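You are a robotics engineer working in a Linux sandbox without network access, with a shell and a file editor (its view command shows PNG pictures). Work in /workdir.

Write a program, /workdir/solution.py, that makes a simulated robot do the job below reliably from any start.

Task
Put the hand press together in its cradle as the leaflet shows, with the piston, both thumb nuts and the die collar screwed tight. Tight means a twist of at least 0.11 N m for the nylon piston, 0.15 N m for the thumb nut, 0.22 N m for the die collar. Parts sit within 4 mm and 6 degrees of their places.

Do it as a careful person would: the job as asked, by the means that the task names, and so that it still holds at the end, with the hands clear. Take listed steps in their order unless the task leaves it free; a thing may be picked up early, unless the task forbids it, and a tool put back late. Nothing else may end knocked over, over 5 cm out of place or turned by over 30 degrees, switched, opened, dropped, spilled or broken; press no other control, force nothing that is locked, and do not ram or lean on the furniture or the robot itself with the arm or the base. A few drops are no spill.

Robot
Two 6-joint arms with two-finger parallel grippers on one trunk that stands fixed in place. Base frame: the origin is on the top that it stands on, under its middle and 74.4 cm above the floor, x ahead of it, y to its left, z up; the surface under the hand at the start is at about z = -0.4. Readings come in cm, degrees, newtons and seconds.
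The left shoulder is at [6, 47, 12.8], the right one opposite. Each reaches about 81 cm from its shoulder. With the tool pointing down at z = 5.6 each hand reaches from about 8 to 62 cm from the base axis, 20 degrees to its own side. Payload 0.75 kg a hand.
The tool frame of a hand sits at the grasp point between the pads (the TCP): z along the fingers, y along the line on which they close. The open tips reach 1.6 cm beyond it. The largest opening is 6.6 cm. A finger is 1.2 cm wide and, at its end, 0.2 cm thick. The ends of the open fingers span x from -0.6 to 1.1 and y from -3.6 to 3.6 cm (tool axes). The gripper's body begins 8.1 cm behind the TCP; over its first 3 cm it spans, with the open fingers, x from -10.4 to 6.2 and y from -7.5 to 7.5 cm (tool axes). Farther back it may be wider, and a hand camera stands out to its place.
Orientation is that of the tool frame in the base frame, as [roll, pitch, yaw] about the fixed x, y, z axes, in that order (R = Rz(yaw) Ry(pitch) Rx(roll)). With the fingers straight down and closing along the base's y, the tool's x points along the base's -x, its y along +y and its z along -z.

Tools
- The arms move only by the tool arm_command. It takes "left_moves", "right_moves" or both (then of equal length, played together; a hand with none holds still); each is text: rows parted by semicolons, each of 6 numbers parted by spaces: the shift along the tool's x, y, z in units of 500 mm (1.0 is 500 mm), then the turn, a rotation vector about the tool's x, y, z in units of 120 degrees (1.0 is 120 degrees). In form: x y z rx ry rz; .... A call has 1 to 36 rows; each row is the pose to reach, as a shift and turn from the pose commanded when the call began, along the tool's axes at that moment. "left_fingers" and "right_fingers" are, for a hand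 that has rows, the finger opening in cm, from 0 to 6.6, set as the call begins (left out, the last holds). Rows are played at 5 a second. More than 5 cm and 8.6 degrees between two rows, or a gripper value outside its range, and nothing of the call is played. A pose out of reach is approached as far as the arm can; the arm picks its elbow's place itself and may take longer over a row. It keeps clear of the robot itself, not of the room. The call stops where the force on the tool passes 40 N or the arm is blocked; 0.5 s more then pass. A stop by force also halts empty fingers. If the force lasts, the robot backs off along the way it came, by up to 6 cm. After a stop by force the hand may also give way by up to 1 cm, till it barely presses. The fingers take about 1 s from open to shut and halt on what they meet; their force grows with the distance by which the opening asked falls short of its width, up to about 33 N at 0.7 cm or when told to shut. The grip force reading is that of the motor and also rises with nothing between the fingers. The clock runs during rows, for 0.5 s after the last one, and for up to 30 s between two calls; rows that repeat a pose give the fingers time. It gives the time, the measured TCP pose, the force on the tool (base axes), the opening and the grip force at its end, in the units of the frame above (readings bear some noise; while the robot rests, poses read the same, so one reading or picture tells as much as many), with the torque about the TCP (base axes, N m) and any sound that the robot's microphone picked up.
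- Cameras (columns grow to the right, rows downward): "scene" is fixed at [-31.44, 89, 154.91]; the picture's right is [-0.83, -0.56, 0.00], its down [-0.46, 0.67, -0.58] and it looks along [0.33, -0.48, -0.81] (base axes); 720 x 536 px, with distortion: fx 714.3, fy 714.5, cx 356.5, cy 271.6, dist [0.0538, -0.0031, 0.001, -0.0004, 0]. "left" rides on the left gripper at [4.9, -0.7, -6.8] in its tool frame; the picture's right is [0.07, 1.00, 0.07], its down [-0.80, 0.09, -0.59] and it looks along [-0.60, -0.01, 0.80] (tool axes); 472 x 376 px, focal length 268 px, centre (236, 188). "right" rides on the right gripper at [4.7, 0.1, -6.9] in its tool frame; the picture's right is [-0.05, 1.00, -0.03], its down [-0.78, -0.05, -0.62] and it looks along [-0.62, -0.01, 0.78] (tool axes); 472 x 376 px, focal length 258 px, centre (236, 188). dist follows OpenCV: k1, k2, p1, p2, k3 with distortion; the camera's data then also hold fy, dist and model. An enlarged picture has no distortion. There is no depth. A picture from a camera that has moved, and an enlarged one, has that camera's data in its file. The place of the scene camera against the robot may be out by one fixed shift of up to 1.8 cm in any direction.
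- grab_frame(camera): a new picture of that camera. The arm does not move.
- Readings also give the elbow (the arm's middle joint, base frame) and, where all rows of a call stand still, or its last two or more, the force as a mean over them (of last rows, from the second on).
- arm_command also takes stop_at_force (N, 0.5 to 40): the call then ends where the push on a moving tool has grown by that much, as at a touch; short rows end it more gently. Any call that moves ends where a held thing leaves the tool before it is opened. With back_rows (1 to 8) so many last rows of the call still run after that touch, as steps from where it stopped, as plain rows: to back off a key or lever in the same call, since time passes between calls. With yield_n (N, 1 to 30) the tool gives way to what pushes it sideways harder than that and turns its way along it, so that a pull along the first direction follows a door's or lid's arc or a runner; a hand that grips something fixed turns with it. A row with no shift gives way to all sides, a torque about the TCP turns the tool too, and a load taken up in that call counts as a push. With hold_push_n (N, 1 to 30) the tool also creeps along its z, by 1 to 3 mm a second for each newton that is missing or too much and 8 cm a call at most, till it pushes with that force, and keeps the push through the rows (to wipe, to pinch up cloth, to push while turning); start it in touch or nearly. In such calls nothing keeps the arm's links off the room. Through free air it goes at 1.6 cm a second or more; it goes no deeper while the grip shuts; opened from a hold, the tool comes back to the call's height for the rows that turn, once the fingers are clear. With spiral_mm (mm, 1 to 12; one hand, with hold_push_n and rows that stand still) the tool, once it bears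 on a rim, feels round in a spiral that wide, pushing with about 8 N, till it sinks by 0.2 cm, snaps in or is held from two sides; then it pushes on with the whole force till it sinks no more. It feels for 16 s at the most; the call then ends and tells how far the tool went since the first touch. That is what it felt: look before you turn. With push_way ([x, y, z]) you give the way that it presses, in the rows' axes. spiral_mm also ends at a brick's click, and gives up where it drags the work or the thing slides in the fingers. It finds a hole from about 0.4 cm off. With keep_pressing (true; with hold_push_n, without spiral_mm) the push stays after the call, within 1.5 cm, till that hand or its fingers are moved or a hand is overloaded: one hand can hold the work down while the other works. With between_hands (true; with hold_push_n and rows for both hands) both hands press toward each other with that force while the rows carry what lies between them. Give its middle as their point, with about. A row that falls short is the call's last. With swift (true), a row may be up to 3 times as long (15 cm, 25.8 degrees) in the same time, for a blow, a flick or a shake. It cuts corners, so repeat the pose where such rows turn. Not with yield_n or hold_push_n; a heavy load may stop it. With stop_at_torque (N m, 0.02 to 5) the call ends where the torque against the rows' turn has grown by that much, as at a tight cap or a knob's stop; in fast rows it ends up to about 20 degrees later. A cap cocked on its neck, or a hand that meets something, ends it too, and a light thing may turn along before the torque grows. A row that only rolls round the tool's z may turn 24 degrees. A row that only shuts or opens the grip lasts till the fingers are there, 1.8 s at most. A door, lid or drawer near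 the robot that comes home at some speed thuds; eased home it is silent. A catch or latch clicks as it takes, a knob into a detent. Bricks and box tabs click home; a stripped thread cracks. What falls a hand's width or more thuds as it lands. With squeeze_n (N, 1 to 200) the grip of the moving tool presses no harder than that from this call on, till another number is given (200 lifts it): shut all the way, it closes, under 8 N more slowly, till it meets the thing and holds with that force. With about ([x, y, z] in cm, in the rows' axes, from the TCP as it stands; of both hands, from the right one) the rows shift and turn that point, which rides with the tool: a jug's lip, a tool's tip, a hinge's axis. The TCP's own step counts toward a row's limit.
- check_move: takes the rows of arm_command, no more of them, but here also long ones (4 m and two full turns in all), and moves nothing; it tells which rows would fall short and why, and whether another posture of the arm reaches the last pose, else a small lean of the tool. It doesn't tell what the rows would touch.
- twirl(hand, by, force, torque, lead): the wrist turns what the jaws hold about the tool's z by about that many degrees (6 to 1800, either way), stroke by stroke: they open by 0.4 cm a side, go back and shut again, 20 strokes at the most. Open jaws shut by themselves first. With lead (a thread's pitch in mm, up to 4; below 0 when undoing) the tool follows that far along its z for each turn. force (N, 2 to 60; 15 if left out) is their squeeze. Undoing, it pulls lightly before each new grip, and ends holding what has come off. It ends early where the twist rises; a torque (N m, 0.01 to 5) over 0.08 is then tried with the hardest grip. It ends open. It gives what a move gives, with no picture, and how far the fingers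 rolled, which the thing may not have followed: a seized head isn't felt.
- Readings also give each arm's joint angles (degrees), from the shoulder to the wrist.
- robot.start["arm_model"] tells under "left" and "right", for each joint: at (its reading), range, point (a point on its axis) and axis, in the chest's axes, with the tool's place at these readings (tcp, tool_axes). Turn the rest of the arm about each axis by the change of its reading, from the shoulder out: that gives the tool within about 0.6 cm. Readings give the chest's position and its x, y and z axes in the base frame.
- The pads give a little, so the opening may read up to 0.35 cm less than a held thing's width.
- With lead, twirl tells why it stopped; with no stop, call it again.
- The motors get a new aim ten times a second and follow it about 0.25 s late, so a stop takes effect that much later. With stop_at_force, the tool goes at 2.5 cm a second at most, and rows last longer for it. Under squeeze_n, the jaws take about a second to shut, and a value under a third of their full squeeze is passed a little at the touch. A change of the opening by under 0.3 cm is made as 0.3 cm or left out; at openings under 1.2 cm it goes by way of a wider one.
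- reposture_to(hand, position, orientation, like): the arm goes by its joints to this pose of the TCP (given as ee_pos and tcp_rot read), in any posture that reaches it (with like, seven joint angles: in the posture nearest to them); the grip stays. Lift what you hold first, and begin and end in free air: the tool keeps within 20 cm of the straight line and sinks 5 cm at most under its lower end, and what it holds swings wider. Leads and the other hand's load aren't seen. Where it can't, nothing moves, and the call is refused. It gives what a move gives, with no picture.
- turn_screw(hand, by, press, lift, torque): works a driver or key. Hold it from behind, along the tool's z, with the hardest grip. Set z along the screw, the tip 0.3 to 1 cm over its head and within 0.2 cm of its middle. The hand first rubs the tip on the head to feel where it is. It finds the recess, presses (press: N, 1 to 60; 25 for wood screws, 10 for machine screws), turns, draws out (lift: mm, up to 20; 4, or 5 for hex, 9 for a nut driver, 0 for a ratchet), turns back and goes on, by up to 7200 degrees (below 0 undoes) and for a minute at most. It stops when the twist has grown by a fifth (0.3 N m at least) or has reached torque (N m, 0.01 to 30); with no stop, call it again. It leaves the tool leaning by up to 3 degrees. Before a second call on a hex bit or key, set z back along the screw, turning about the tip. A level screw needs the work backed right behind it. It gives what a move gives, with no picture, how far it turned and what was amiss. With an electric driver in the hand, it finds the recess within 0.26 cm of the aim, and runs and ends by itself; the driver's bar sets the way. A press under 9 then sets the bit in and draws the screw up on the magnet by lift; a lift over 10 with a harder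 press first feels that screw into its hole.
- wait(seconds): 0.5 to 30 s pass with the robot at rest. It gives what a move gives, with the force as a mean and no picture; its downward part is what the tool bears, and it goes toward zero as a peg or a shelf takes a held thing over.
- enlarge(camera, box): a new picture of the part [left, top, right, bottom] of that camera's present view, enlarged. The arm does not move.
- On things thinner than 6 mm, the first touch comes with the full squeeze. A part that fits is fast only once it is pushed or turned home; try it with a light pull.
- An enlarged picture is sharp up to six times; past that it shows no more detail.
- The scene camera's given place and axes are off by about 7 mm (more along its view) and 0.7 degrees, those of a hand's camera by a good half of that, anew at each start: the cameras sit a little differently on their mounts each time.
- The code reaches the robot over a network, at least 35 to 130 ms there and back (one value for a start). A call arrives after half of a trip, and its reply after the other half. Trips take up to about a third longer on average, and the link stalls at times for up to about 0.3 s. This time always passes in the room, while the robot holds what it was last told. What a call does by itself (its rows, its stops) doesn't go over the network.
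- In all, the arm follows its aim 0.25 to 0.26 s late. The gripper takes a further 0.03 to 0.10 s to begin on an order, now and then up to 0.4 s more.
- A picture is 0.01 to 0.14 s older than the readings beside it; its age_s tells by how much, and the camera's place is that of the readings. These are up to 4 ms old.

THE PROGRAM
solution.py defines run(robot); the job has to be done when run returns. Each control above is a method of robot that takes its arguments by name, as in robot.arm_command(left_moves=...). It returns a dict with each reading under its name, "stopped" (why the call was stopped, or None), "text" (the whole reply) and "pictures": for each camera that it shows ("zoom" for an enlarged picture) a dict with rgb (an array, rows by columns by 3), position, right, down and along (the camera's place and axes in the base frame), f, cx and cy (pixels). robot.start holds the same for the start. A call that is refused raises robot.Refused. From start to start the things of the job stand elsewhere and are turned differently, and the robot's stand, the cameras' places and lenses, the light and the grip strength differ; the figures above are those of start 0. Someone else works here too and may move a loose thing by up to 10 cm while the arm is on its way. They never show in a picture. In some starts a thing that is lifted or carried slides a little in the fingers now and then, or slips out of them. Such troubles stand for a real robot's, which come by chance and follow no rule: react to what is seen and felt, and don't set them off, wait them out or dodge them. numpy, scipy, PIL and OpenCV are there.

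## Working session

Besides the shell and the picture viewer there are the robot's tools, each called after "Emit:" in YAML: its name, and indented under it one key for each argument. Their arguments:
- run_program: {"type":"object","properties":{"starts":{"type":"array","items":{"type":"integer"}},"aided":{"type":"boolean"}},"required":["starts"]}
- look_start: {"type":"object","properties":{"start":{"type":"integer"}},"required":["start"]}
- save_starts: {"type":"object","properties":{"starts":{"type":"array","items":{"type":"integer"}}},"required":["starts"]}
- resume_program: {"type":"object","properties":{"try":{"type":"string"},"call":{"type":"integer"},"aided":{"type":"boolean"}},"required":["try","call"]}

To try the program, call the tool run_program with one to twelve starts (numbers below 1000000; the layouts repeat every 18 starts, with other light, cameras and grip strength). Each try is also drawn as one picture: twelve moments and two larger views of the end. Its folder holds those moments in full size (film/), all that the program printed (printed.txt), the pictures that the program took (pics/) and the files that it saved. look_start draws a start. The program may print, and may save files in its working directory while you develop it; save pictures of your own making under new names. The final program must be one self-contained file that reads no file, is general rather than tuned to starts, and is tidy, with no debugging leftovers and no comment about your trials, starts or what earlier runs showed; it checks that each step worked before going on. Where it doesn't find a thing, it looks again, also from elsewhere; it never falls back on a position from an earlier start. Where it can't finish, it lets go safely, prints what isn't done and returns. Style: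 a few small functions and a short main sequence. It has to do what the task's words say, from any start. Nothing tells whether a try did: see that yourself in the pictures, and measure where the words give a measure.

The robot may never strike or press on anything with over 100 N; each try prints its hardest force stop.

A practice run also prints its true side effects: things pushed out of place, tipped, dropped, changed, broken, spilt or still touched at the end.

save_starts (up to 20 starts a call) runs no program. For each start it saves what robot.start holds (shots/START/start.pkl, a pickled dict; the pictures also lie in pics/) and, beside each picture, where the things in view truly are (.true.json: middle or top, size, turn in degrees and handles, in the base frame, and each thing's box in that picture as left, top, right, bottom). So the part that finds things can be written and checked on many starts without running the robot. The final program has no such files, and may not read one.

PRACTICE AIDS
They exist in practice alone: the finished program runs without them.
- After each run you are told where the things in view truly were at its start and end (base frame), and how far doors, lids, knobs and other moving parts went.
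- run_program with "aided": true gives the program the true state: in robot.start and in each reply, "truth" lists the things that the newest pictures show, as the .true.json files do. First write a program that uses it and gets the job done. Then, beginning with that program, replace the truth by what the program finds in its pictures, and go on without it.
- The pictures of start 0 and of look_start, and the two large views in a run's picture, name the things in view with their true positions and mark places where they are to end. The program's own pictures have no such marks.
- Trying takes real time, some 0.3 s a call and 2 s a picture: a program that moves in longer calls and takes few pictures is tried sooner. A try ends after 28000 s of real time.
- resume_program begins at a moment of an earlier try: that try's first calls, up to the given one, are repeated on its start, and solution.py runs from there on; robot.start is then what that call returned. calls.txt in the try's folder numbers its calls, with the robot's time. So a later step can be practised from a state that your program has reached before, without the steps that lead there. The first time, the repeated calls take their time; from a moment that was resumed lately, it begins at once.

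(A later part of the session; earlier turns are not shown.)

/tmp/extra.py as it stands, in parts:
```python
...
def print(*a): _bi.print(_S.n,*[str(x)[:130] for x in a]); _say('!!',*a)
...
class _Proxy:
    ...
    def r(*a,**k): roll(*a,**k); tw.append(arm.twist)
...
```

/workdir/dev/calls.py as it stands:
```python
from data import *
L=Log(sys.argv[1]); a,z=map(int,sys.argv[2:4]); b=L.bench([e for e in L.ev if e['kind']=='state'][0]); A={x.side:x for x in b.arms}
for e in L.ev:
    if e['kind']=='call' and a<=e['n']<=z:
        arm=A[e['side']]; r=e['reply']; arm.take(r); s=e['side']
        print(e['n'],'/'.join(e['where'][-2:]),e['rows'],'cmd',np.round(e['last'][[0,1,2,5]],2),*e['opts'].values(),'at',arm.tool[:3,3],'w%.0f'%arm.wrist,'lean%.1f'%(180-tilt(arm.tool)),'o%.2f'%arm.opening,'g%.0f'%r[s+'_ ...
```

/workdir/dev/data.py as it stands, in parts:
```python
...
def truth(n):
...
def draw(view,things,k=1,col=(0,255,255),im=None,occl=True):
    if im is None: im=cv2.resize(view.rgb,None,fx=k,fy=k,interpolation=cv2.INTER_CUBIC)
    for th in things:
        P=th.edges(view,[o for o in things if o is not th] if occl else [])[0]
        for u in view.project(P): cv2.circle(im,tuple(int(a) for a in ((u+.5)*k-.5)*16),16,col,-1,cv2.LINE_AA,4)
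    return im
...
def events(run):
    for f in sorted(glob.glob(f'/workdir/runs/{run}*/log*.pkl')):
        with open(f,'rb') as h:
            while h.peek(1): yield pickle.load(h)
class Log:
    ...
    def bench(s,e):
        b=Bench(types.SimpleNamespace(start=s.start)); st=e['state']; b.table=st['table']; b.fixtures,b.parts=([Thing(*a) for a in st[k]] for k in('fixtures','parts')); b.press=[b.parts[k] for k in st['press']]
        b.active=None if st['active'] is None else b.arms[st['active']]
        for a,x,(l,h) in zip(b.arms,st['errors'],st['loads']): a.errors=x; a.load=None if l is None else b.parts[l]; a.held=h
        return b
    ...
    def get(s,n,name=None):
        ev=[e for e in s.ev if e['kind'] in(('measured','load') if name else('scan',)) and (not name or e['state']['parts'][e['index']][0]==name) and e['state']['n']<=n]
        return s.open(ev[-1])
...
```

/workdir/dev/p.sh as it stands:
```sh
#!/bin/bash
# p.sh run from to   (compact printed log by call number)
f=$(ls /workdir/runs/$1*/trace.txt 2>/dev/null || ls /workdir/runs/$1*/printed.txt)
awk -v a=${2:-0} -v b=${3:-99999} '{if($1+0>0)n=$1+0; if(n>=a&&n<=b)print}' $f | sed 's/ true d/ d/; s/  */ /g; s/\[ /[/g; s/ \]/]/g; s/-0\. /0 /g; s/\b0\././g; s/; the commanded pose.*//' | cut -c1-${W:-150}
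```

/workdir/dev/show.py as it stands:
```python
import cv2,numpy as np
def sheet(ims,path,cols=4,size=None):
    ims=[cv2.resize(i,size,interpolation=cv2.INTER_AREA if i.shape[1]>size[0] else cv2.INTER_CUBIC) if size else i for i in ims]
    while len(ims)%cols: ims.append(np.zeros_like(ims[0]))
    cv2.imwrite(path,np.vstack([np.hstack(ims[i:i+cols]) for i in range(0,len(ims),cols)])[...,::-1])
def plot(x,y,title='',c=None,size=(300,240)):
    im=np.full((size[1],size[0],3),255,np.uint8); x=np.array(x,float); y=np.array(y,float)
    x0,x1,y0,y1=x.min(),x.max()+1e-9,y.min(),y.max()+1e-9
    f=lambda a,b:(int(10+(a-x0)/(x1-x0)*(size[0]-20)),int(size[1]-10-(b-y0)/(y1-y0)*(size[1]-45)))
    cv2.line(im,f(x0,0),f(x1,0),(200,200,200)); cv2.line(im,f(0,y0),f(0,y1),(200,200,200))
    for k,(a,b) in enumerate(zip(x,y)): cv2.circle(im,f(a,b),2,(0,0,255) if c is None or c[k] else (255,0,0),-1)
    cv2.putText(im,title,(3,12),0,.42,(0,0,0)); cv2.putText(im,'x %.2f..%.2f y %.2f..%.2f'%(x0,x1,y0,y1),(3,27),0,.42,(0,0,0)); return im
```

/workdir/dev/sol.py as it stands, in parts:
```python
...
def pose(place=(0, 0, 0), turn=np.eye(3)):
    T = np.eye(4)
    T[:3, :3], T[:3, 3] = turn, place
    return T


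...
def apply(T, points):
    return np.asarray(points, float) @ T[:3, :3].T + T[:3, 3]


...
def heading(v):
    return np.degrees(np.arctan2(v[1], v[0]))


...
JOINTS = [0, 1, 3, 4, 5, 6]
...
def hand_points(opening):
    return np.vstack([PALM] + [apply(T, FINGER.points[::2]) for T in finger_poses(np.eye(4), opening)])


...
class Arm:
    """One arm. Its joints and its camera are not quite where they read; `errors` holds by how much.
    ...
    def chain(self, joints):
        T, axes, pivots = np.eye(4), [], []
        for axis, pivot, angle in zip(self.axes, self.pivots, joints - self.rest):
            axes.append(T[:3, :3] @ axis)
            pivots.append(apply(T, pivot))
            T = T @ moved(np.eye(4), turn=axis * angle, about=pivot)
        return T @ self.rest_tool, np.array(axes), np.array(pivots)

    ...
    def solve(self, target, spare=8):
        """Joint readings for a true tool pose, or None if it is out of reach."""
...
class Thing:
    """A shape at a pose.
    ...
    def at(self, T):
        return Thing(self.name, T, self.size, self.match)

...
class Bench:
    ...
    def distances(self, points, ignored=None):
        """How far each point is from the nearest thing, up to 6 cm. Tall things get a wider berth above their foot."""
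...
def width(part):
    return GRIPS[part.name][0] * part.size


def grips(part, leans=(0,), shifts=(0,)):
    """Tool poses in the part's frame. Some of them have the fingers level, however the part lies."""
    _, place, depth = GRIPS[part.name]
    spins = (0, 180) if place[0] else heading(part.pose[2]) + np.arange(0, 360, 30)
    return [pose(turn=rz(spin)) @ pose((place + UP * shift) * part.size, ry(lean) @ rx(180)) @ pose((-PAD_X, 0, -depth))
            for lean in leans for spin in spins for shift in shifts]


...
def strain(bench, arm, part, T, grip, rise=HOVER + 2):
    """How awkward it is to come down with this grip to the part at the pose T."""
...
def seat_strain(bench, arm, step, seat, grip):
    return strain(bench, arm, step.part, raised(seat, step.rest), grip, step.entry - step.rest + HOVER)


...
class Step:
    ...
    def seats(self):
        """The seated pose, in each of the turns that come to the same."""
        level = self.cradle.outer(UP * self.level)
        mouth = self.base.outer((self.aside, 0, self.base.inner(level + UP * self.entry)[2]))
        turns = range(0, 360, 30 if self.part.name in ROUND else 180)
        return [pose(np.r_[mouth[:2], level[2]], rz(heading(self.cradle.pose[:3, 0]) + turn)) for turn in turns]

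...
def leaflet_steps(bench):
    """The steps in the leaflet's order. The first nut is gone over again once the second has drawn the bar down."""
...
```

Emit:
run_program:
  starts: [254,256,257,258,259,260,261,262,264,266,268,269]
  aided: true

```text
start 254: the program ran to its end; ended at 2283 s after 1954 calls; force stops 0; side effects: none; picture: runs/047_start254/film.png
truly, at the start (base frame, cm): pale press bar middle [16.9, 24.3, 3.2], turned 78.0 degrees; brass barrel middle [43.5, -33.6, 3.8], turned -54.0 degrees; dark press bar middle [26.9, 21.6, 2.5], turned 73.0 degrees; steel die middle [49.5, -56.7, 0.7], turned 147.0 degrees; nylon piston middle [43.0, -50.7, 2.1], turned -71.0 degrees; thumb nut middle [27.6, -34.4, 0.7], turned -27.0 degrees; thumb nut middle [49.1, -44.9, 1.4], turned -118.0 degrees; die collar middle [34.3, -42.9, 1.5], turned -64.0 degrees; press cradle middle [26.8, -14.7, 4.5], turned -81.0 degrees; brass parts board middle [40.8, -43.5, 1.1], turned -82.0 degrees; ribbed bar board middle [21.4, 21.5, 0.9], turned -105.0 degrees; hand press leaflet middle [58.6, -4.2, 13.2], turned -86.0 degrees
truly, at the end (base frame, cm): pale press bar middle [26.8, -14.6, 5.3], turned 99.0 degrees; brass barrel middle [26.8, -14.5, 9.8], turned -82.0 degrees; dark press bar middle [26.8, -14.5, 7.7], turned 99.0 degrees; steel die middle [26.8, -14.5, 13.1], turned -142.0 degrees; thumb nut middle [26.2, -9.6, 9.1], turned 43.0 degrees; thumb nut middle [27.5, -19.4, 9.1], turned 9.0 degrees; die collar middle [26.8, -14.5, 12.8], turned -67.0 degrees; brass parts board middle [40.8, -43.5, 1.1], turned -82.0 degrees; ribbed bar board middle [21.4, 21.5, 0.9], turned -105.0 degrees; press cradle middle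 [26.9, -14.7, 4.5], turned -81.0 degrees
1952 The press is put together.
1954 end real 2932 cpu 75 rss 437

start 256: the program ran to its end; ended at 2574 s after 2019 calls; force stops 0; side effects: none; picture: runs/047_start256/film.png
truly, at the start (base frame, cm): pale press bar middle [22.8, 17.0, 3.2], turned 103.0 degrees; brass barrel middle [43.5, -46.8, 3.8], turned -25.0 degrees; dark press bar middle [33.6, 19.2, 2.6], turned 107.0 degrees; steel die middle [50.2, -51.9, 1.5], turned 25.0 degrees; nylon piston middle [34.8, -55.8, 2.1], turned 0.0 degrees; thumb nut middle [42.7, -36.8, 0.7], turned -74.0 degrees; thumb nut middle [40.2, -56.0, 1.5], turned -118.0 degrees; die collar middle [55.6, -56.7, 1.5], turned -145.0 degrees; ribbed bar board middle [27.7, 18.1, 1.0], turned -77.0 degrees; brass parts board middle [42.7, -55.4, 1.1], turned -45.0 degrees
truly, at the end (base frame, cm): pale press bar middle [30.8, -20.7, 5.3], turned 105.0 degrees; brass barrel middle [30.9, -20.7, 9.7], turned -77.0 degrees; dark press bar middle [30.8, -20.7, 7.6], turned 104.0 degrees; steel die middle [30.8, -20.7, 12.9], turned 69.0 degrees; thumb nut middle [29.7, -16.0, 8.9], turned -76.0 degrees; thumb nut middle [32.0, -25.4, 8.9], turned -120.0 degrees; die collar middle [30.9, -20.7, 12.6], turned 86.0 degrees; brass parts board middle [42.7, -55.4, 1.1], turned -45.0 degrees; press cradle middle [30.9, -20.8, 4.4], turned -75.0 degrees; ribbed bar board middle [27.7, 18.1, 1.0], turned -77.0 degrees
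1943 collar: the collar is not between the fingers
2018 The press is put together.
2019 end real 3324 cpu 71 rss 439

start 257: the program ran to its end; ended at 2567 s after 2048 calls; force stops 0; side effects: none; picture: runs/047_start257/film.png
truly, at the start (base frame, cm): pale press bar middle [26.3, 48.0, 2.7], turned 96.0 degrees; brass barrel middle [31.7, -29.6, 3.7], turned -5.0 degrees; dark press bar middle [35.9, 46.5, 2.0], turned 90.0 degrees; steel die middle [35.4, -13.6, 1.1], turned -171.0 degrees; nylon piston middle [44.3, -33.2, 1.5], turned 28.0 degrees; thumb nut middle [27.4, -13.5, 1.1], turned 152.0 degrees; thumb nut middle [42.2, -14.4, 1.1], turned 48.0 degrees; die collar middle [44.1, -18.1, 1.2], turned -113.0 degrees; press cradle middle [25.7, 9.9, 4.4], turned -87.0 degrees; ribbed bar board middle [30.4, 47.4, 0.5], turned -99.0 degrees; brass parts board middle [34.8, -23.6, 0.7], turned -99.0 degrees; hand press leaflet middle [59.7, 4.1, 12.8], turned -91.0 degrees
truly, at the end (base frame, cm): pale press bar middle [25.7, 10.0, 5.3], turned 93.0 degrees; brass barrel middle [25.7, 10.1, 10.1], turned 93.0 degrees; dark press bar middle [25.7, 10.1, 7.8], turned 93.0 degrees; steel die middle [25.7, 10.0, 13.6], turned -143.0 degrees; thumb nut middle [25.4, 15.3, 9.3], turned 34.0 degrees; thumb nut middle [26.0, 4.8, 9.3], turned -142.0 degrees; die collar middle [25.7, 10.1, 13.3], turned 156.0 degrees; ribbed bar board middle [30.4, 47.4, 0.5], turned -99.0 degrees; brass parts board middle [34.8, -23.6, 0.7], turned -99.0 degrees; pink food colour bottle middle [48.2, -73.9, 40.2], turned -87.0 degrees; press cradle middle [25.7, 9.9, 4.4], turned -87.0 degrees
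2046 The press is put together.
2048 end real 3186 cpu 90 rss 437

start 258: the program ran to its end; ended at 2542 s after 2124 calls; force stops 0; side effects: none; picture: runs/047_start258/film.png
truly, at the start (base frame, cm): pale press bar middle [20.8, 16.0, 2.5], turned 126.0 degrees; brass barrel middle [40.6, -40.2, 3.0], turned -109.0 degrees; dark press bar middle [29.8, 22.5, 1.9], turned -54.0 degrees; steel die middle [32.1, -38.7, 0.6], turned 43.0 degrees; nylon piston middle [34.7, -53.9, 0.9], turned 121.0 degrees; thumb nut middle [49.5, -35.4, 0.6], turned 123.0 degrees; thumb nut middle [37.3, -61.4, -0.2], turned -77.0 degrees; die collar middle [45.0, -55.3, 0.7], turned 39.0 degrees; brass parts board middle [42.6, -45.6, 0.2], turned -80.0 degrees; press cradle middle [29.9, -17.3, 3.6], turned -80.0 degrees; hand press leaflet middle [61.5, -15.2, 12.4], turned -81.0 degrees; ribbed bar board middle [24.9, 19.0, 0.2], turned -54.0 degrees
truly, at the end (base frame, cm): pale press bar middle [29.9, -17.3, 4.5], turned 100.0 degrees; brass barrel middle [29.9, -17.3, 8.9], turned -80.0 degrees; dark press bar middle [29.9, -17.3, 6.8], turned -80.0 degrees; steel die middle [29.8, -17.3, 12.2], turned 23.0 degrees; thumb nut middle [30.7, -22.1, 8.2], turned 89.0 degrees; thumb nut middle [29.1, -12.4, 8.2], turned 35.0 degrees; die collar middle [29.9, -17.3, 11.9], turned 135.0 degrees; brass parts board middle [42.6, -45.5, 0.2], turned -80.0 degrees; ribbed bar board middle [24.9, 19.0, 0.2], turned -54.0 degrees; press cradle middle [29.9, -17.2, 3.6], turned -80.0 degrees
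1097 nut: the right arm was stopped: stopped in row 2 (right hand): the held thing left the tool; the commanded pose is now the measure
1786 nut: the nut is not between the fingers
2122 The press is put together.
2124 end real 3389 cpu 75 rss 437

start 259: the program ran to its end; ended at 2702 s after 2229 calls; force stops 0; side effects: none; picture: runs/047_start259/film.png
truly, at the start (base frame, cm): pale press bar middle [30.0, 40.1, 3.4], turned 91.0 degrees; brass barrel middle [40.1, -19.6, 3.9], turned -90.0 degrees; dark press bar middle [39.0, 38.4, 2.7], turned -99.0 degrees; steel die middle [35.1, -41.3, 1.6], turned -177.0 degrees; nylon piston middle [46.5, -29.3, 2.2], turned -106.0 degrees; thumb nut middle [48.4, -35.3, 1.6], turned 176.0 degrees; thumb nut middle [45.6, -38.9, 1.6], turned 7.0 degrees; die collar middle [48.1, -42.8, 1.6], turned 48.0 degrees; press cradle middle [29.3, -1.8, 4.7], turned -89.0 degrees; brass parts board middle [38.7, -34.0, 1.2], turned -78.0 degrees; hand press leaflet middle [61.0, 1.7, 13.3], turned -85.0 degrees; ribbed bar board middle [34.0, 39.3, 1.0], turned -99.0 degrees
truly, at the end (base frame, cm): pale press bar middle [29.3, -2.0, 5.6], turned 91.0 degrees; brass barrel middle [29.4, -2.0, 10.3], turned 91.0 degrees; dark press bar middle [29.3, -2.0, 8.1], turned 91.0 degrees; steel die middle [29.3, -2.0, 13.7], turned -115.0 degrees; thumb nut middle [29.4, -7.1, 9.5], turned -156.0 degrees; thumb nut middle [29.3, 3.1, 9.5], turned 152.0 degrees; die collar middle [29.4, -2.0, 13.4], turned -40.0 degrees; ribbed bar board middle [34.0, 39.3, 1.0], turned -99.0 degrees; brass parts board middle [38.7, -34.0, 1.2], turned -78.0 degrees
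696 dark bar: the left arm was stopped: stopped in row 4 (left hand): the held thing left the tool; the commanded pose is now the meas
816 dark bar: the left arm was stopped: stopped in row 2 (left hand): the held thing left the tool; the commanded pose is now the meas
2228 The press is put together.
2229 end real 3558 cpu 78 rss 437

start 260: the program ran to its end; ended at 3081 s after 2540 calls; force stops 0; side effects: none; picture: runs/047_start260/film.png
truly, at the start (base frame, cm): pale press bar middle [26.6, 45.6, 3.2], turned 80.0 degrees; brass barrel middle [39.6, -19.6, 3.9], turned 116.0 degrees; dark press bar middle [39.1, 42.0, 2.6], turned 102.0 degrees; steel die middle [44.8, -14.1, 1.2], turned 140.0 degrees; nylon piston middle [25.6, -37.3, 1.3], turned -79.0 degrees; thumb nut middle [29.2, -15.6, 1.5], turned 170.0 degrees; thumb nut middle [32.1, -25.6, 1.5], turned -47.0 degrees; die collar middle [31.0, -36.0, 0.8], turned 103.0 degrees; press cradle middle [25.0, 8.2, 4.6], turned -87.0 degrees; hand press leaflet middle [57.6, 3.4, 13.3], turned -90.0 degrees; brass parts board middle [34.4, -21.8, 1.1], turned -87.0 degrees; ribbed bar board middle [32.1, 43.9, 1.0], turned -91.0 degrees
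truly, at the end (base frame, cm): pale press bar middle [25.0, 8.0, 5.4], turned -87.0 degrees; brass barrel middle [25.0, 8.1, 9.9], turned 92.0 degrees; dark press bar middle [25.0, 8.0, 7.8], turned 93.0 degrees; steel die middle [25.1, 8.1, 13.2], turned 30.0 degrees; thumb nut middle [25.2, 3.1, 9.1], turned 160.0 degrees; thumb nut middle [24.9, 13.0, 9.1], turned -29.0 degrees; die collar middle [25.0, 8.1, 12.9], turned 144.0 degrees; ribbed bar board middle [32.1, 43.9, 1.0], turned -91.0 degrees; brass parts board middle [33.9, -22.2, 1.1], turned -88.0 degrees; press cradle middle [25.0, 8.2, 4.6], turned -87.0 degrees
2126 die: the left arm was stopped: stopped in row 4 (left hand): the held thing left the tool; the commanded pose is now the measured 
2538 The press is put together.
2540 end real 3733 cpu 114 rss 437

start 261: the program ran to its end; ended at 3104 s after 2418 calls; force stops 0; side effects: none; picture: runs/047_start261/film.png
truly, at the start (base frame, cm): pale press bar middle [23.4, 40.1, 2.5], turned 99.0 degrees; brass barrel middle [38.7, -32.4, 3.1], turned 172.0 degrees; dark press bar middle [31.7, 39.4, 1.9], turned 103.0 degrees; steel die middle [24.2, -22.4, 0.7], turned 66.0 degrees; nylon piston middle [29.6, -39.5, 1.4], turned 18.0 degrees; thumb nut middle [17.3, -22.5, 0.0], turned 92.0 degrees; thumb nut middle [36.7, -38.0, 0.7], turned 140.0 degrees; die collar middle [39.0, -24.8, 0.8], turned 35.0 degrees; brass parts board middle [29.7, -29.3, 0.3], turned -94.0 degrees; press cradle middle [23.3, 3.6, 3.8], turned -93.0 degrees; ribbed bar board middle [28.5, 39.9, 0.2], turned -92.0 degrees; hand press leaflet middle [56.2, 1.4, 12.5], turned -99.0 degrees
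truly, at the end (base frame, cm): pale press bar middle [23.3, 3.8, 4.7], turned -93.0 degrees; brass barrel middle [23.3, 3.9, 9.2], turned 85.0 degrees; dark press bar middle [23.3, 3.9, 7.1], turned 87.0 degrees; steel die middle [23.3, 3.9, 12.6], turned 67.0 degrees; thumb nut middle [23.7, 8.9, 8.5], turned 84.0 degrees; thumb nut middle [22.9, -1.1, 8.5], turned 71.0 degrees; die collar middle [23.3, 3.9, 12.3], turned -153.0 degrees; ribbed bar board middle [28.5, 39.9, 0.2], turned -92.0 degrees; brass parts board middle [29.7, -29.3, 0.4], turned -94.0 degrees
1155 nut: the nut was not where it was expected
2416 The press is put together.
2418 end real 3895 cpu 105 rss 438

start 262: the program ran to its end; ended at 2819 s after 2251 calls; force stops 0; side effects: none; picture: runs/047_start262/film.png
truly, at the start (base frame, cm): pale press bar middle [26.2, 51.2, 2.8], turned 92.0 degrees; brass barrel middle [41.5, -8.7, 3.3], turned 88.0 degrees; dark press bar middle [37.6, 51.2, 2.2], turned 95.0 degrees; steel die middle [40.7, -20.9, 0.9], turned 177.0 degrees; nylon piston middle [49.3, -28.4, 1.2], turned -41.0 degrees; thumb nut middle [27.4, -31.7, 0.2], turned -124.0 degrees; thumb nut middle [50.6, -20.8, 0.4], turned 92.0 degrees; die collar middle [42.5, -28.5, 1.0], turned -128.0 degrees; press cradle middle [29.4, 11.4, 3.9], turned -87.0 degrees; brass parts board middle [39.1, -19.6, 0.6], turned -89.0 degrees; hand press leaflet middle [62.6, 8.9, 12.7], turned -81.0 degrees; ribbed bar board middle [32.6, 51.4, 0.5], turned -89.0 degrees
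truly, at the end (base frame, cm): pale press bar middle [29.4, 11.4, 4.8], turned -87.0 degrees; brass barrel middle [29.4, 11.5, 9.2], turned 93.0 degrees; dark press bar middle [29.4, 11.5, 7.1], turned 93.0 degrees; steel die middle [29.4, 11.5, 12.5], turned -139.0 degrees; thumb nut middle [29.1, 16.4, 8.5], turned 170.0 degrees; thumb nut middle [29.7, 6.6, 8.5], turned -3.0 degrees; die collar middle [29.4, 11.5, 12.2], turned 131.0 degrees; ribbed bar board middle [32.6, 51.4, 0.5], turned -89.0 degrees; brass parts board middle [39.1, -19.6, 0.6], turned -89.0 degrees; press cradle middle [29.4, 11.4, 3.9], turned -87.0 degrees
564 barrel: the right arm was stopped: stopped in row 5 (right hand): the held thing left the tool; the commanded pose is now the meas
626 barrel: the left arm was stopped: stopped in row 4 (left hand): the held thing left the tool; the commanded pose is now the measur
1873 die: the right arm was stopped: stopped in row 1 (right hand): the held thing left the tool; the commanded pose is now the measure
2249 The press is put together.
2251 end real 3345 cpu 88 rss 438

start 264: the program ran to its end; ended at 3044 s after 2547 calls; force stops 0; side effects: none; picture: runs/047_start264/film.png
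truly, at the start (base frame, cm): pale press bar middle [26.5, 42.9, 3.2], turned -103.0 degrees; brass barrel middle [45.9, -25.6, 3.7], turned 96.0 degrees; dark press bar middle [37.6, 40.9, 2.6], turned 73.0 degrees; steel die middle [30.3, -21.2, 1.3], turned -36.0 degrees; nylon piston middle [26.0, -31.4, 1.6], turned -142.0 degrees; thumb nut middle [28.7, -24.4, 1.3], turned -19.0 degrees; thumb nut middle [37.8, -40.9, 1.3], turned 124.0 degrees; die collar middle [28.8, -44.6, 1.0], turned 64.0 degrees; press cradle middle [32.9, 1.7, 4.4], turned -107.0 degrees; brass parts board middle [36.6, -31.6, 0.9], turned -91.0 degrees; ribbed bar board middle [31.3, 41.8, 0.9], turned -103.0 degrees; hand press leaflet middle [61.1, 5.2, 13.0], turned -91.0 degrees
truly, at the end (base frame, cm): pale press bar middle [32.9, 1.6, 5.2], turned -107.0 degrees; brass barrel middle [32.9, 1.7, 9.7], turned -109.0 degrees; dark press bar middle [32.9, 1.7, 7.6], turned -107.0 degrees; steel die middle [32.9, 1.7, 13.1], turned -113.0 degrees; thumb nut middle [34.5, 6.4, 9.0], turned -76.0 degrees; thumb nut middle [31.3, -3.0, 9.0], turned 90.0 degrees; die collar middle [32.9, 1.7, 12.7], turned 89.0 degrees; ribbed bar board middle [31.3, 41.8, 0.9], turned -103.0 degrees; brass parts board middle [36.6, -31.6, 0.9], turned -91.0 degrees
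632 barrel: the right arm was stopped: stopped in row 6 (right hand): the held thing left the tool; the commanded pose is now the meas
713 barrel: the barrel was not where it was expected
2545 The press is put together.
2547 end real 3787 cpu 159 rss 438

start 266: the program ran to its end; ended at 2463 s after 2000 calls; force stops 0; side effects: none; picture: runs/047_start266/film.png
truly, at the start (base frame, cm): pale press bar middle [15.5, 21.0, 2.5], turned 101.0 degrees; brass barrel middle [44.5, -38.6, 3.3], turned 102.0 degrees; dark press bar middle [24.0, 22.7, 1.9], turned 98.0 degrees; steel die middle [39.5, -54.9, 0.9], turned -54.0 degrees; nylon piston middle [43.6, -50.3, 1.6], turned -122.0 degrees; thumb nut middle [32.2, -56.8, 0.9], turned -126.0 degrees; thumb nut middle [32.6, -36.6, 0.9], turned -5.0 degrees; die collar middle [23.9, -36.6, 0.6], turned -58.0 degrees; press cradle middle [25.4, -14.9, 4.0], turned -79.0 degrees; hand press leaflet middle [54.4, -6.5, 12.6], turned -79.0 degrees; brass parts board middle [36.4, -46.0, 0.5], turned -77.0 degrees; ribbed bar board middle [19.1, 21.7, 0.3], turned -79.0 degrees
truly, at the end (base frame, cm): pale press bar middle [25.4, -14.9, 4.8], turned 100.0 degrees; brass barrel middle [25.4, -15.0, 9.4], turned 99.0 degrees; dark press bar middle [25.4, -15.0, 7.2], turned -80.0 degrees; steel die middle [25.4, -15.0, 12.7], turned 43.0 degrees; thumb nut middle [26.2, -19.9, 8.6], turned 11.0 degrees; thumb nut middle [24.6, -10.1, 8.6], turned 111.0 degrees; die collar middle [25.4, -15.0, 12.4], turned 61.0 degrees; brass parts board middle [36.4, -46.0, 0.5], turned -77.0 degrees; ribbed bar board middle [19.1, 21.7, 0.3], turned -79.0 degrees; press cradle middle [25.4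, -14.9, 4.0], turned -79.0 degrees
1998 The press is put together.
2000 end real 3022 cpu 71 rss 438

start 268: the program ran to its end; ended at 1072 s after 936 calls; force stops 0; side effects: none; picture: runs/047_start268/film.png
truly, at the start (base frame, cm): pale press bar middle [28.3, 48.1, 2.8], turned -122.0 degrees; brass barrel middle [36.2, -19.5, 3.4], turned -157.0 degrees; dark press bar middle [37.5, 43.8, 2.2], turned -124.0 degrees; steel die middle [29.4, -14.3, 1.1], turned -55.0 degrees; nylon piston middle [19.9, -30.1, 1.7], turned 72.0 degrees; thumb nut middle [19.6, -16.8, 1.1], turned 64.0 degrees; die collar middle [16.7, -38.3, 0.4], turned 9.0 degrees; press cradle middle [28.3, 6.6, 4.1], turned -97.0 degrees; ribbed bar board middle [32.9, 46.0, 0.6], turned -115.0 degrees; hand press leaflet middle [58.2, -0.5, 12.9], turned -91.0 degrees; brass parts board middle [28.4, -24.6, 0.7], turned -93.0 degrees
truly, at the end (base frame, cm): 
761 dark bar: the left arm was stopped: stopped in row 6 (left hand): the held thing left the tool; the commanded pose is now the meas
815 dark bar: the dark bar was not where it was expected
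831 dark bar: there is no way to take hold of the dark bar
846 dark bar: there is no way to take hold of the dark bar
861 dark bar: there is no way to take hold of the dark bar
876 dark bar: there is no way to take hold of the dark bar
891 dark bar: there is no way to take hold of the dark bar
906 dark bar: there is no way to take hold of the dark bar
921 dark bar: there is no way to take hold of the dark bar
936 dark bar: there is no way to take hold of the dark bar
936 DEV ABORT
936 end real 1505 cpu 57 rss 438

start 269: the program ran to its end; ended at 3707 s after 2780 calls; force stops 0; side effects: none; picture: runs/047_start269/film.png
truly, at the start (base frame, cm): pale press bar middle [33.5, 44.6, 2.5], turned -75.0 degrees; brass barrel middle [32.9, -17.4, 3.2], turned 46.0 degrees; dark press bar middle [42.0, 47.0, 1.9], turned 88.0 degrees; steel die middle [17.3, -31.4, 0.8], turned 93.0 degrees; nylon piston middle [31.2, -33.8, 1.4], turned 80.0 degrees; thumb nut middle [23.0, -21.4, 0.8], turned 178.0 degrees; thumb nut middle [13.3, -13.4, 0.0], turned -81.0 degrees; die collar middle [23.5, -33.1, 0.8], turned -106.0 degrees; press cradle middle [27.0, 8.6, 3.9], turned -115.0 degrees; hand press leaflet middle [54.5, -5.0, 12.5], turned -104.0 degrees; brass parts board middle [23.4, -24.5, 0.4], turned -98.0 degrees; ribbed bar board middle [37.7, 45.6, 0.3], turned -89.0 degrees
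truly, at the end (base frame, cm): pale press bar middle [27.0, 8.5, 4.8], turned -115.0 degrees; brass barrel middle [27.0, 8.4, 9.4], turned 63.0 degrees; dark press bar middle [27.0, 8.4, 7.2], turned -116.0 degrees; steel die middle [26.9, 8.4, 12.8], turned 54.0 degrees; nylon piston middle [27.0, 8.5, 8.2], turned -27.0 degrees; thumb nut middle [29.2, 12.9, 8.6], turned 22.0 degrees; thumb nut middle [24.7, 3.9, 8.6], turned 103.0 degrees; die collar middle [27.0, 8.4, 12.4], turned -174.0 degrees; ribbed bar board middle [37.7, 45.6, 0.3], turned -89.0 degrees; brass parts board middle [23.4, -24.5, 0.4], turned -98.0 degrees; pink food colour bottle middle [20.4, -76.8, 39.9], turned -103.0 degrees; press cradle middle [27.0, 8.6, 3.9], turned -115.0 degrees; empty pink food colour bottle middle [20.4, -85.6, 39.9], turned -94.0 degrees
213 pale bar: the left arm was stopped: stopped in row 5 (left hand): the held thing left the tool; the commanded pose is now the meas
267 pale bar: the pale bar was not where it was expected
433 piston: the right arm was stopped: stopped in row 5 (right hand): the arm was blocked (forearm on the robot's body); the commanded
442 piston: the right arm was stopped: stopped in row 4 (right hand): the arm was blocked (forearm on the robot's body); the commanded
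451 piston: the right arm was stopped: stopped in row 3 (right hand): the arm was blocked (forearm on the robot's body); the commanded
460 piston: the right arm was stopped: stopped in row 3 (right hand): the arm was blocked (forearm on the robot's body); the commanded
467 piston: the right arm has no clear way
592 piston: the piston was not where it was expected
2778 The press is put together.
2780 end real 4628 cpu 343 rss 437
```

```bash
cd /workdir; W=150 dev/p.sh 047_start268 750 835; ls runs/047_start268/film; W=150 dev/p.sh 047_start269 370 600; grep -n "forearm" runs/047_start269/calls.txt | head -2 | cut -c1-300; python3 dev/calls.py 047_start269 429 436
```

```text
 753 946 sink 2.70 True [.03 -.03 -2.74] push 3
 760 951 hand dark bar m0.86 open .18 shift [-.01 -.03 .02] turn [.3 -.2 -.1] d[.1 .2 -.1] tilt 1 yaw -124.0
 761 954 !! dark bar: the left arm was stopped: stopped in row 6 (left hand): the held thing left the tool
 761 954 attempt
 778 966 see l dark bar 3 m0.05 at [37.25 44.15 .32] moved [.3 -.03 .08] tilt 3.3 d[.3 .1 -4.] tilt 1 yaw -124.0
 815 1006 scan 7
 815 1006 seek dark bar [45.03 40. .09] tilt 1 m0.80 [45.03 40. .09] d[8.1 -4. -4.2] tilt 1 yaw -124.0
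 815 1006 !! dark bar: the dark bar was not where it was expected
 815 1006 attempt
 831 1019 see l dark bar 3 m0.74 at [45.04 40.01 .07] moved [.01 .01 -.02] tilt .3 d[8.1 -4. -4.2] tilt 1 yaw -124.0
 831 1019 !! dark bar: there is no way to take hold of the dark bar
 831 1019 attempt
00_0s.png
01_38s.png
02_73s.png
03_111s.png
04_170s.png
05_270s.png
06_334s.png
07_469s.png
08_652s.png
09_806s.png
10_944s.png
11_1072s.png
 394 403 see l cradle 3 m0.71 at [27.28 8.49 4.03] moved [.02 .04 .03] tilt .2 d[.3 -.1 .1] tilt 0 yaw -115.0
 394 403 see l pale bar 3 m0.76 at [27.19 8.36 4.85] moved [-.09 -.14 -.03] tilt .2 d[.3 -.1 .1] tilt 0 yaw -115.0
 394 403 finish pale bar True [-.16 .03 -.03] tilt .2 yaw .0
 394 403 ===== piston real 670
 394 403 attempt
 403 422 see r piston 3 m0.61 at [31.5 -33.93 1.61] moved [.05 .04 .11] tilt 96.1 d[.3 -.1 .2] tilt 96 yaw 80.0
 405 422 pick right piston lean 45 strain 3.3
 416 457 home 3 [.01 -.05 -.03] [.2 .1 .] elbow 109
 417 457 see r piston 1 m0.71 at [31.54 -33.9 1.59] moved [.03 .03 -.02] tilt 96.1 d[.3 -.1 .2] tilt 96 yaw 80.0
 424 465 sink 2.77 True [. -.01 -2.78] push 2
 428 470 hand piston m0.73 open -.17 shift [.04 .04 .01] turn [-.1 .3 -.1] d[.3 0 .1] tilt 97 yaw 70.0
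 433 484 TEXT right hand out of reach, approached as far as the arm can: row 4 (row 4: the arm would meet the robot's body; short by 1.9 cm and .0 deg
 433 484 !! piston: the right arm was stopped: stopped in row 5 (right hand): the arm was blocked (forearm on the robot's body)
 433 484 attempt
 442 522 !! piston: the right arm was stopped: stopped in row 4 (right hand): the arm was blocked (forearm on the robot's body)
 442 522 attempt
 451 562 !! piston: the right arm was stopped: stopped in row 3 (right hand): the arm was blocked (forearm on the robot's body)
 451 562 attempt
 460 603 !! piston: the right arm was stopped: stopped in row 3 (right hand): the arm was blocked (forearm on the robot's body)
 460 603 attempt
 467 627 !! piston: the right arm has no clear way
 467 627 attempt
 480 678 hand piston m0.74 open -.17 shift [.07 . .03] turn [.2 .8 .2] d[.3 -.1 .] tilt 1 yaw 16.0
 485 685 sink 1.64 False [-.03 -.04 -1.08] push 15
 489 690 set down piston [23.91 -42.14 2.72]
 495 700 see r piston 3 m0.54 at [23.88 -42.19 2.87] moved [-.03 -.06 .15] tilt .2 d[.3 -.1 .3] tilt 0 yaw 17.0
 499 700 pick right piston lean 0 strain .0
 504 718 home 1 [.06 0 .03] [-.1 0 .5] elbow 147
 505 718 see r piston 1 m0.71 at [23.93 -42.11 2.69] moved [.05 .08 -.19] tilt .6 d[.3 -.1 .1] tilt 0 yaw 16.0
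 513 728 sink 2.83 True [.14 .05 -2.97] push 2
 516 731 hand piston m0.72 open -.16 shift [-.11 .03 .18] turn [-.1 .4 -.] d[.3 0 .] tilt 1 yaw 16.0
 525 742 hand piston m0.09 open -.16 shift [-.09 .02 -.05] turn [-.6 -3. -.] d[1. 1.1 3.7] tilt 29 yaw 43.0
 530 749 sink 1.17 True [.01 .09 -1.23] push 5
 534 755 set down piston [11.94 2.71 2.72]
 534 755 attempt
 552 785 see l piston 3 m0.09 at [11.83 2.29 3.07] moved [-.1 -.42 .35] tilt 9.3 d[1.7 1.5 2.5] tilt 95 yaw -51.0
 592 831 scan 7
 592 831 seek piston [10.28 .73 .61] tilt 94 m0.58 [10.28 .73 .61] d[.2 -.1 .] tilt 95 yaw -51.0
 592 831 !! piston: the piston was not where it was expected
 592 831 attempt
 598 847 see l piston 2 m0.67 at [10.39 .69 .57] moved [.1 -.04 -.04] tilt 94.4 d[.3 -.1 -.] tilt 95 yaw -51.0
430 move/follow 5 cmd [-6.04 -0.25 -4.69 -0.34] at [ 31.17 -34.75  13.02] w148 lean52.4 o2.07 g22 F [ 0  1 -4] tw0.05 
431 go/travel 25 cmd [  16.62   -5.63  -20.95 -128.55] at [30.98 -7.41 14.09] w21 lean44.6 o2.07 g22 F [-2 -9 -1] tw0.00 
432 go/travel 21 cmd [  -0.15   17.19  -15.38 -108.14] at [14.43  9.18 13.49] w-87 lean45.9 o2.07 g22 F [  1 -10   0] tw0.02 
433 move/follow 6 cmd [-5.84  0.06  5.98  0.18] at [14.42  9.07  7.57] w-79 lean46.2 o2.07 g22 F [  1 -14  -1] tw0.01 stopped in row 5 (right hand): the arm was blocked
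434 empty_hands/grip 4 cmd [0. 0. 0. 0.] 200 0.0 at [14.43  9.08  7.57] w-79 lean46.2 o2.07 g22 F [ 1 -5  1] tw-0.00 
435 move/follow 2 cmd [ 0.  0. -0.  0.] at [14.43  9.08  7.57] w-79 lean46.2 o2.07 g22 F [ 1 -4  0] tw0.01 
436 move/follow 2 cmd [ 0.  0. -0.  0.] at [14.43  9.08  7.57] w-79 lean46.2 o2.07 g22 F [ 0 -5  0] tw0.02 
```

```bash
cd /workdir && python3 dev/calls.py 047_start269 516 526; cat > dev/t_x.py <<'E'
from data import *
import sol
L=Log('047_start268'); e=[e for e in L.ev if e['kind']=='state'][-1]; b=L.bench(e); Arm.allows=lambda a,T:True
steps=leaflet_steps(b); st=steps[3]; p=st.part; print(p.middle,heading(p.pose[:3,0]),b.table,[(f.name,f.middle,heading(f.pose[:3,0])) for f in b.fixtures])
arm=b.arms[1]
for g in grips(p):
    tool=p.pose@g; P=apply(tool,hand_points(width(p)+1)); print(tool[:3,3],arm.solve(tool),strain(b,arm,p,p.pose,g),b.distances(P,p).min(),[seat_strain(b,arm,st,s,g) for s in st.seats()])
ims=[]
e,b,views,th=L.get(831,'dark bar'); ims+=[cv2.resize(draw(v,[th.at(e['result'][0]),Thing('rack',b.fixtures[1].pose,1)],occl=False),(500,400)) for v in views[:2]]
e,b,views,th=Log('047_start269').get(525,'piston'); ims+=[cv2.resize(draw(views[0],[th]),(500,400))]
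sheet(ims,'/tmp/a.png',3)
E
cd dev; python3 t_x.py
```

```text
517 move/follow 3 cmd [ 0.03  0.04 -1.   -0.07] at [ 23.74 -42.2    5.04] w-7 lean1.2 o2.08 g22 F [ 1 -1 -6] tw-0.03 
521 move/follow 5 cmd [ 0.24  0.27 -7.95 -0.54] at [ 23.83 -42.26  12.98] w-8 lean1.5 o2.08 g22 F [ 1  0 -4] tw0.04 
522 go/travel 25 cmd [ -7.67  43.83   0.3  -29.48] at [14.58  1.78 13.55] w28 lean1.6 o2.08 g23 F [ -1 -10  -2] tw0.01 
523 go/travel 2 cmd [ 0.29  2.53  0.64 -1.23] at [12.41  3.12 12.83] w30 lean1.7 o2.08 g22 F [ -2 -11  -3] tw0.04 
524 move/follow 5 cmd [-0.11  0.28  7.25  0.66] at [12.52  3.73  6.54] w30 lean1.7 o2.08 g22 F [ 2  8 13] tw0.04 
526 move/follow 9 cmd [ 0.68 -0.15  2.99 -0.24] at [12.08  2.76  3.08] w29 lean3.9 o2.08 g22 F [ 0 -5  5] tw0.01 
[45.03 40.    0.11] 63.36399466007954 -0.36537402847076944 [('robot', array([ 2.75,  0.  , 29.63]), np.float64(0.0)), ('rack', array([32.98, 46.13,  0.33]), np.float64(57.024658183215216)), ('leaflet', array([56.58, -0.44, 12.89]), np.float64(-91.40551780790935)), ('board', array([ 28.62, -24.39,   0.67]), np.float64(-92.81398589916019))]
[48.72 47.35  1.17] [  -1.13   24.14   99.12    2.26   57.18 -118.16] inf -0.5678706647491325 [np.float64(0.16719332182342342), np.float64(3.39274164396868)]
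[41.35 32.66  1.25] [ 21.34  17.05 110.75   2.45  52.57  84.17] inf -0.6344142544949305 [np.float64(3.39274164396868), np.float64(0.16719332182342356)]
```

View /tmp/a.png

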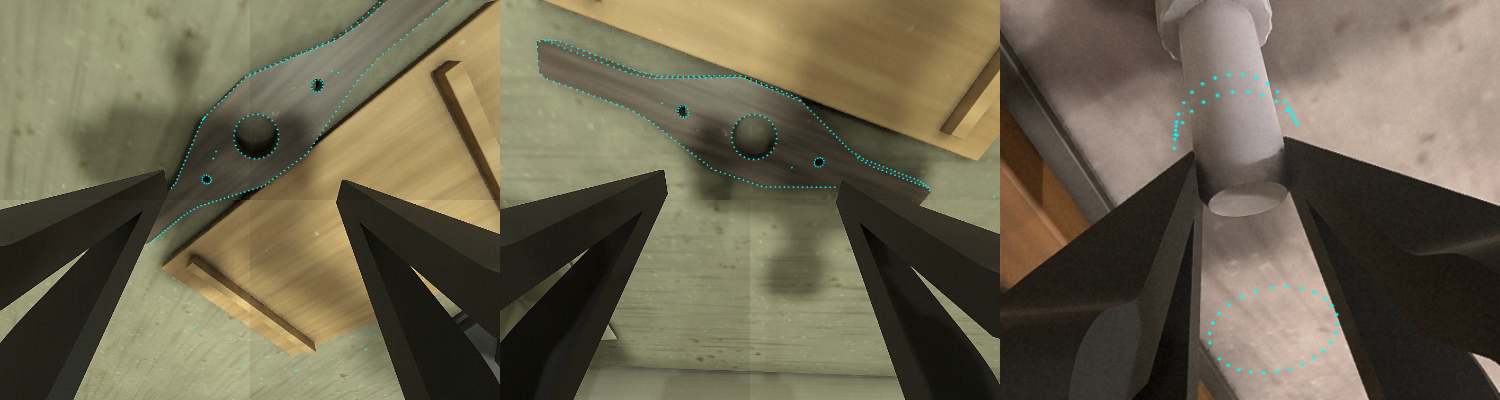

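```bash
cd /workdir && grep -h " hand " runs/04[0-7]*/trace.txt | sed -E 's/.* hand ([a-z ]+) m([0-9.]+).*/\2 \1/' | sort | head -12 | tr '\n' ';'; echo; cat > dev/t_x.py <<'E'
from data import *
for n in range(18):
    tr=truth(n); s=[t['size'][0]/31.2 for t in tr if t['kind']=='cradle'][0]; r=[t for t in tr if 'ribbed' in t['name']][0]; print(np.round(np.array(r['size'])/s,1),end=' ')
print()
for run in sorted(os.listdir('/workdir/runs')):
    if run[:3] not in('047',): continue
    arms=None; out=[]
    for e in events(run):
        if arms is None: arms={s:Arm(types.SimpleNamespace(start=e['start']),s) for s in('left','right')}
        if e['kind']=='call':
            a=arms[e['side']]; q=np.array(e['reply'][e['side']+'_joint angles'])[JOINTS]
            if norm(e['reply'][e['side']+'_ee_pos'][:2])>30: continue
            piv=a.chain(q)[2]; P=np.linspace(piv[2],piv[4],12); d=norm(P[:,:2],axis=1); out.append((round(d.min(),1),int(d.argmin()),round(P[d.argmin(),2]),e['n'],bool(e['reply']['stopped'])))
    out.sort(); print(run,[tuple(map(float,o)) for o in out[:1]],[tuple(map(float,o)) for o in out if o[-1] and o[0]<12])
print(a.pivots,a.rest)
E
cd dev; python3 t_x.py
```

```text
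 284   417       TEXT right hand out of reach, approached as far as the arm can: row 5 (row 5: the arm would meet the robot's body; short by 0.3 cm and 0.0 degrees); 285   418       TEXT right hand out of reach, approached as far as the arm can: row 2 (row 2: the arm would meet the robot's body; short by 0.4 cm and 0.0 degrees); 286   419       TEXT right hand out of reach, approached as far as the arm can: row 2 (row 2: the arm would meet the robot's body; short by 0.3 cm and 0.0 degrees); 287   420       TEXT right hand out of reach, approached as far as the arm can: row 2 (row 2: the arm would meet the robot's body; short by 0.4 cm and 0.0 degrees); 288   421       TEXT right hand out of reach, approached as far as the arm can: row 2 (row 2: the arm would meet the robot's body; short by 0.4 cm and 0.0 degrees); 289   422       TEXT right hand out of reach, approached as far as the arm can: row 2 (row 2: the arm would meet the robot's body; short by 0.4 cm and 0.0 degrees); 290   423       TEXT right hand out of reach, approached as far as the arm can: row 2 (row 2: the arm would meet the robot's body; short by 0.4 cm and 0.0 degrees); 291   424       TEXT right hand out of reach, approached as far as the arm can: row 2 (row 2: the arm would meet the robot's body; short by 0.4 cm and 0.0 degrees); 292   425       TEXT right hand out of reach, approached as far as the arm can: row 2 (row 2: the arm would meet the robot's body; short by 0.4 cm and 0.0 degrees); 391   562       TEXT right hand out of reach, approached as far as the arm can: row 14 (row 14: the arm would meet the robot's body; short by 0.3 cm and 4.0 degrees); 402   490       TEXT right hand out of reach, approached as far as the arm can: row 2 (row 2: the arm would meet the robot's body; short by 0.3 cm and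 0.0 degrees); 404   492       TEXT right hand out of reach, approached as far as the arm can: row 3 (row 3: the arm would meet the robot's body; short by 0.3 cm and 0.0 degrees);
[33.1 20.7  2.1] [28.2 18.   1.8] [32. 22.  2.] [32.9 20.9  2. ] [30.8 20.5  2. ] [30.5 20.9  1.8] [32.8 20.6  2.1] [28.4 19.7  2. ] [31.8 21.4  2. ] [31.7 20.3  2.1] [33.3 22.4  2.1] [29.3 18.7  1.8] [30.1 20.   2.2] [32.8 20.2  2.1] [31.7 19.7  1.9] [30.6 18.3  1.7] [30.2 20.9  2. ] [28.1 19.9  1.9] 
047_start254 [(11.4, 9.0, 23.0, 213.0, 0.0)] []
047_start256 [(11.2, 10.0, 32.0, 775.0, 0.0)] []
047_start257 [(13.8, 10.0, 37.0, 558.0, 0.0)] []
047_start258 [(13.2, 10.0, 22.0, 837.0, 0.0)] []
047_start259 [(14.5, 10.0, 23.0, 1605.0, 0.0)] []
047_start260 [(10.0, 7.0, 21.0, 2069.0, 0.0)] []
047_start261 [(11.5, 10.0, 25.0, 1044.0, 0.0)] []
047_start262 [(13.9, 10.0, 37.0, 1051.0, 0.0)] []
047_start264 [(12.7, 10.0, 26.0, 1590.0, 0.0)] []
047_start266 [(11.4, 8.0, 24.0, 742.0, 0.0)] []
047_start268 [(12.2, 10.0, 29.0, 386.0, 0.0)] []
047_start269 [(1.9, 7.0, 22.0, 433.0, 1.0)] [(1.9, 7.0, 22.0, 433.0, 1.0), (1.9, 7.0, 22.0, 442.0, 1.0), (1.9, 7.0, 22.0, 451.0, 1.0), (2.0, 7.0, 22.0, 460.0, 1.0)]
[[ 6.01 47.    7.99]
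 [ 6.01 47.   12.79]
 [ 9.24 44.51 43.11]
 [24.46 32.82 48.73]
 [32.07 26.97 51.55]
 [31.94 27.08 41.07]] [ 37.55  -3.56  77.22  -0.03 107.24  37.46]
```

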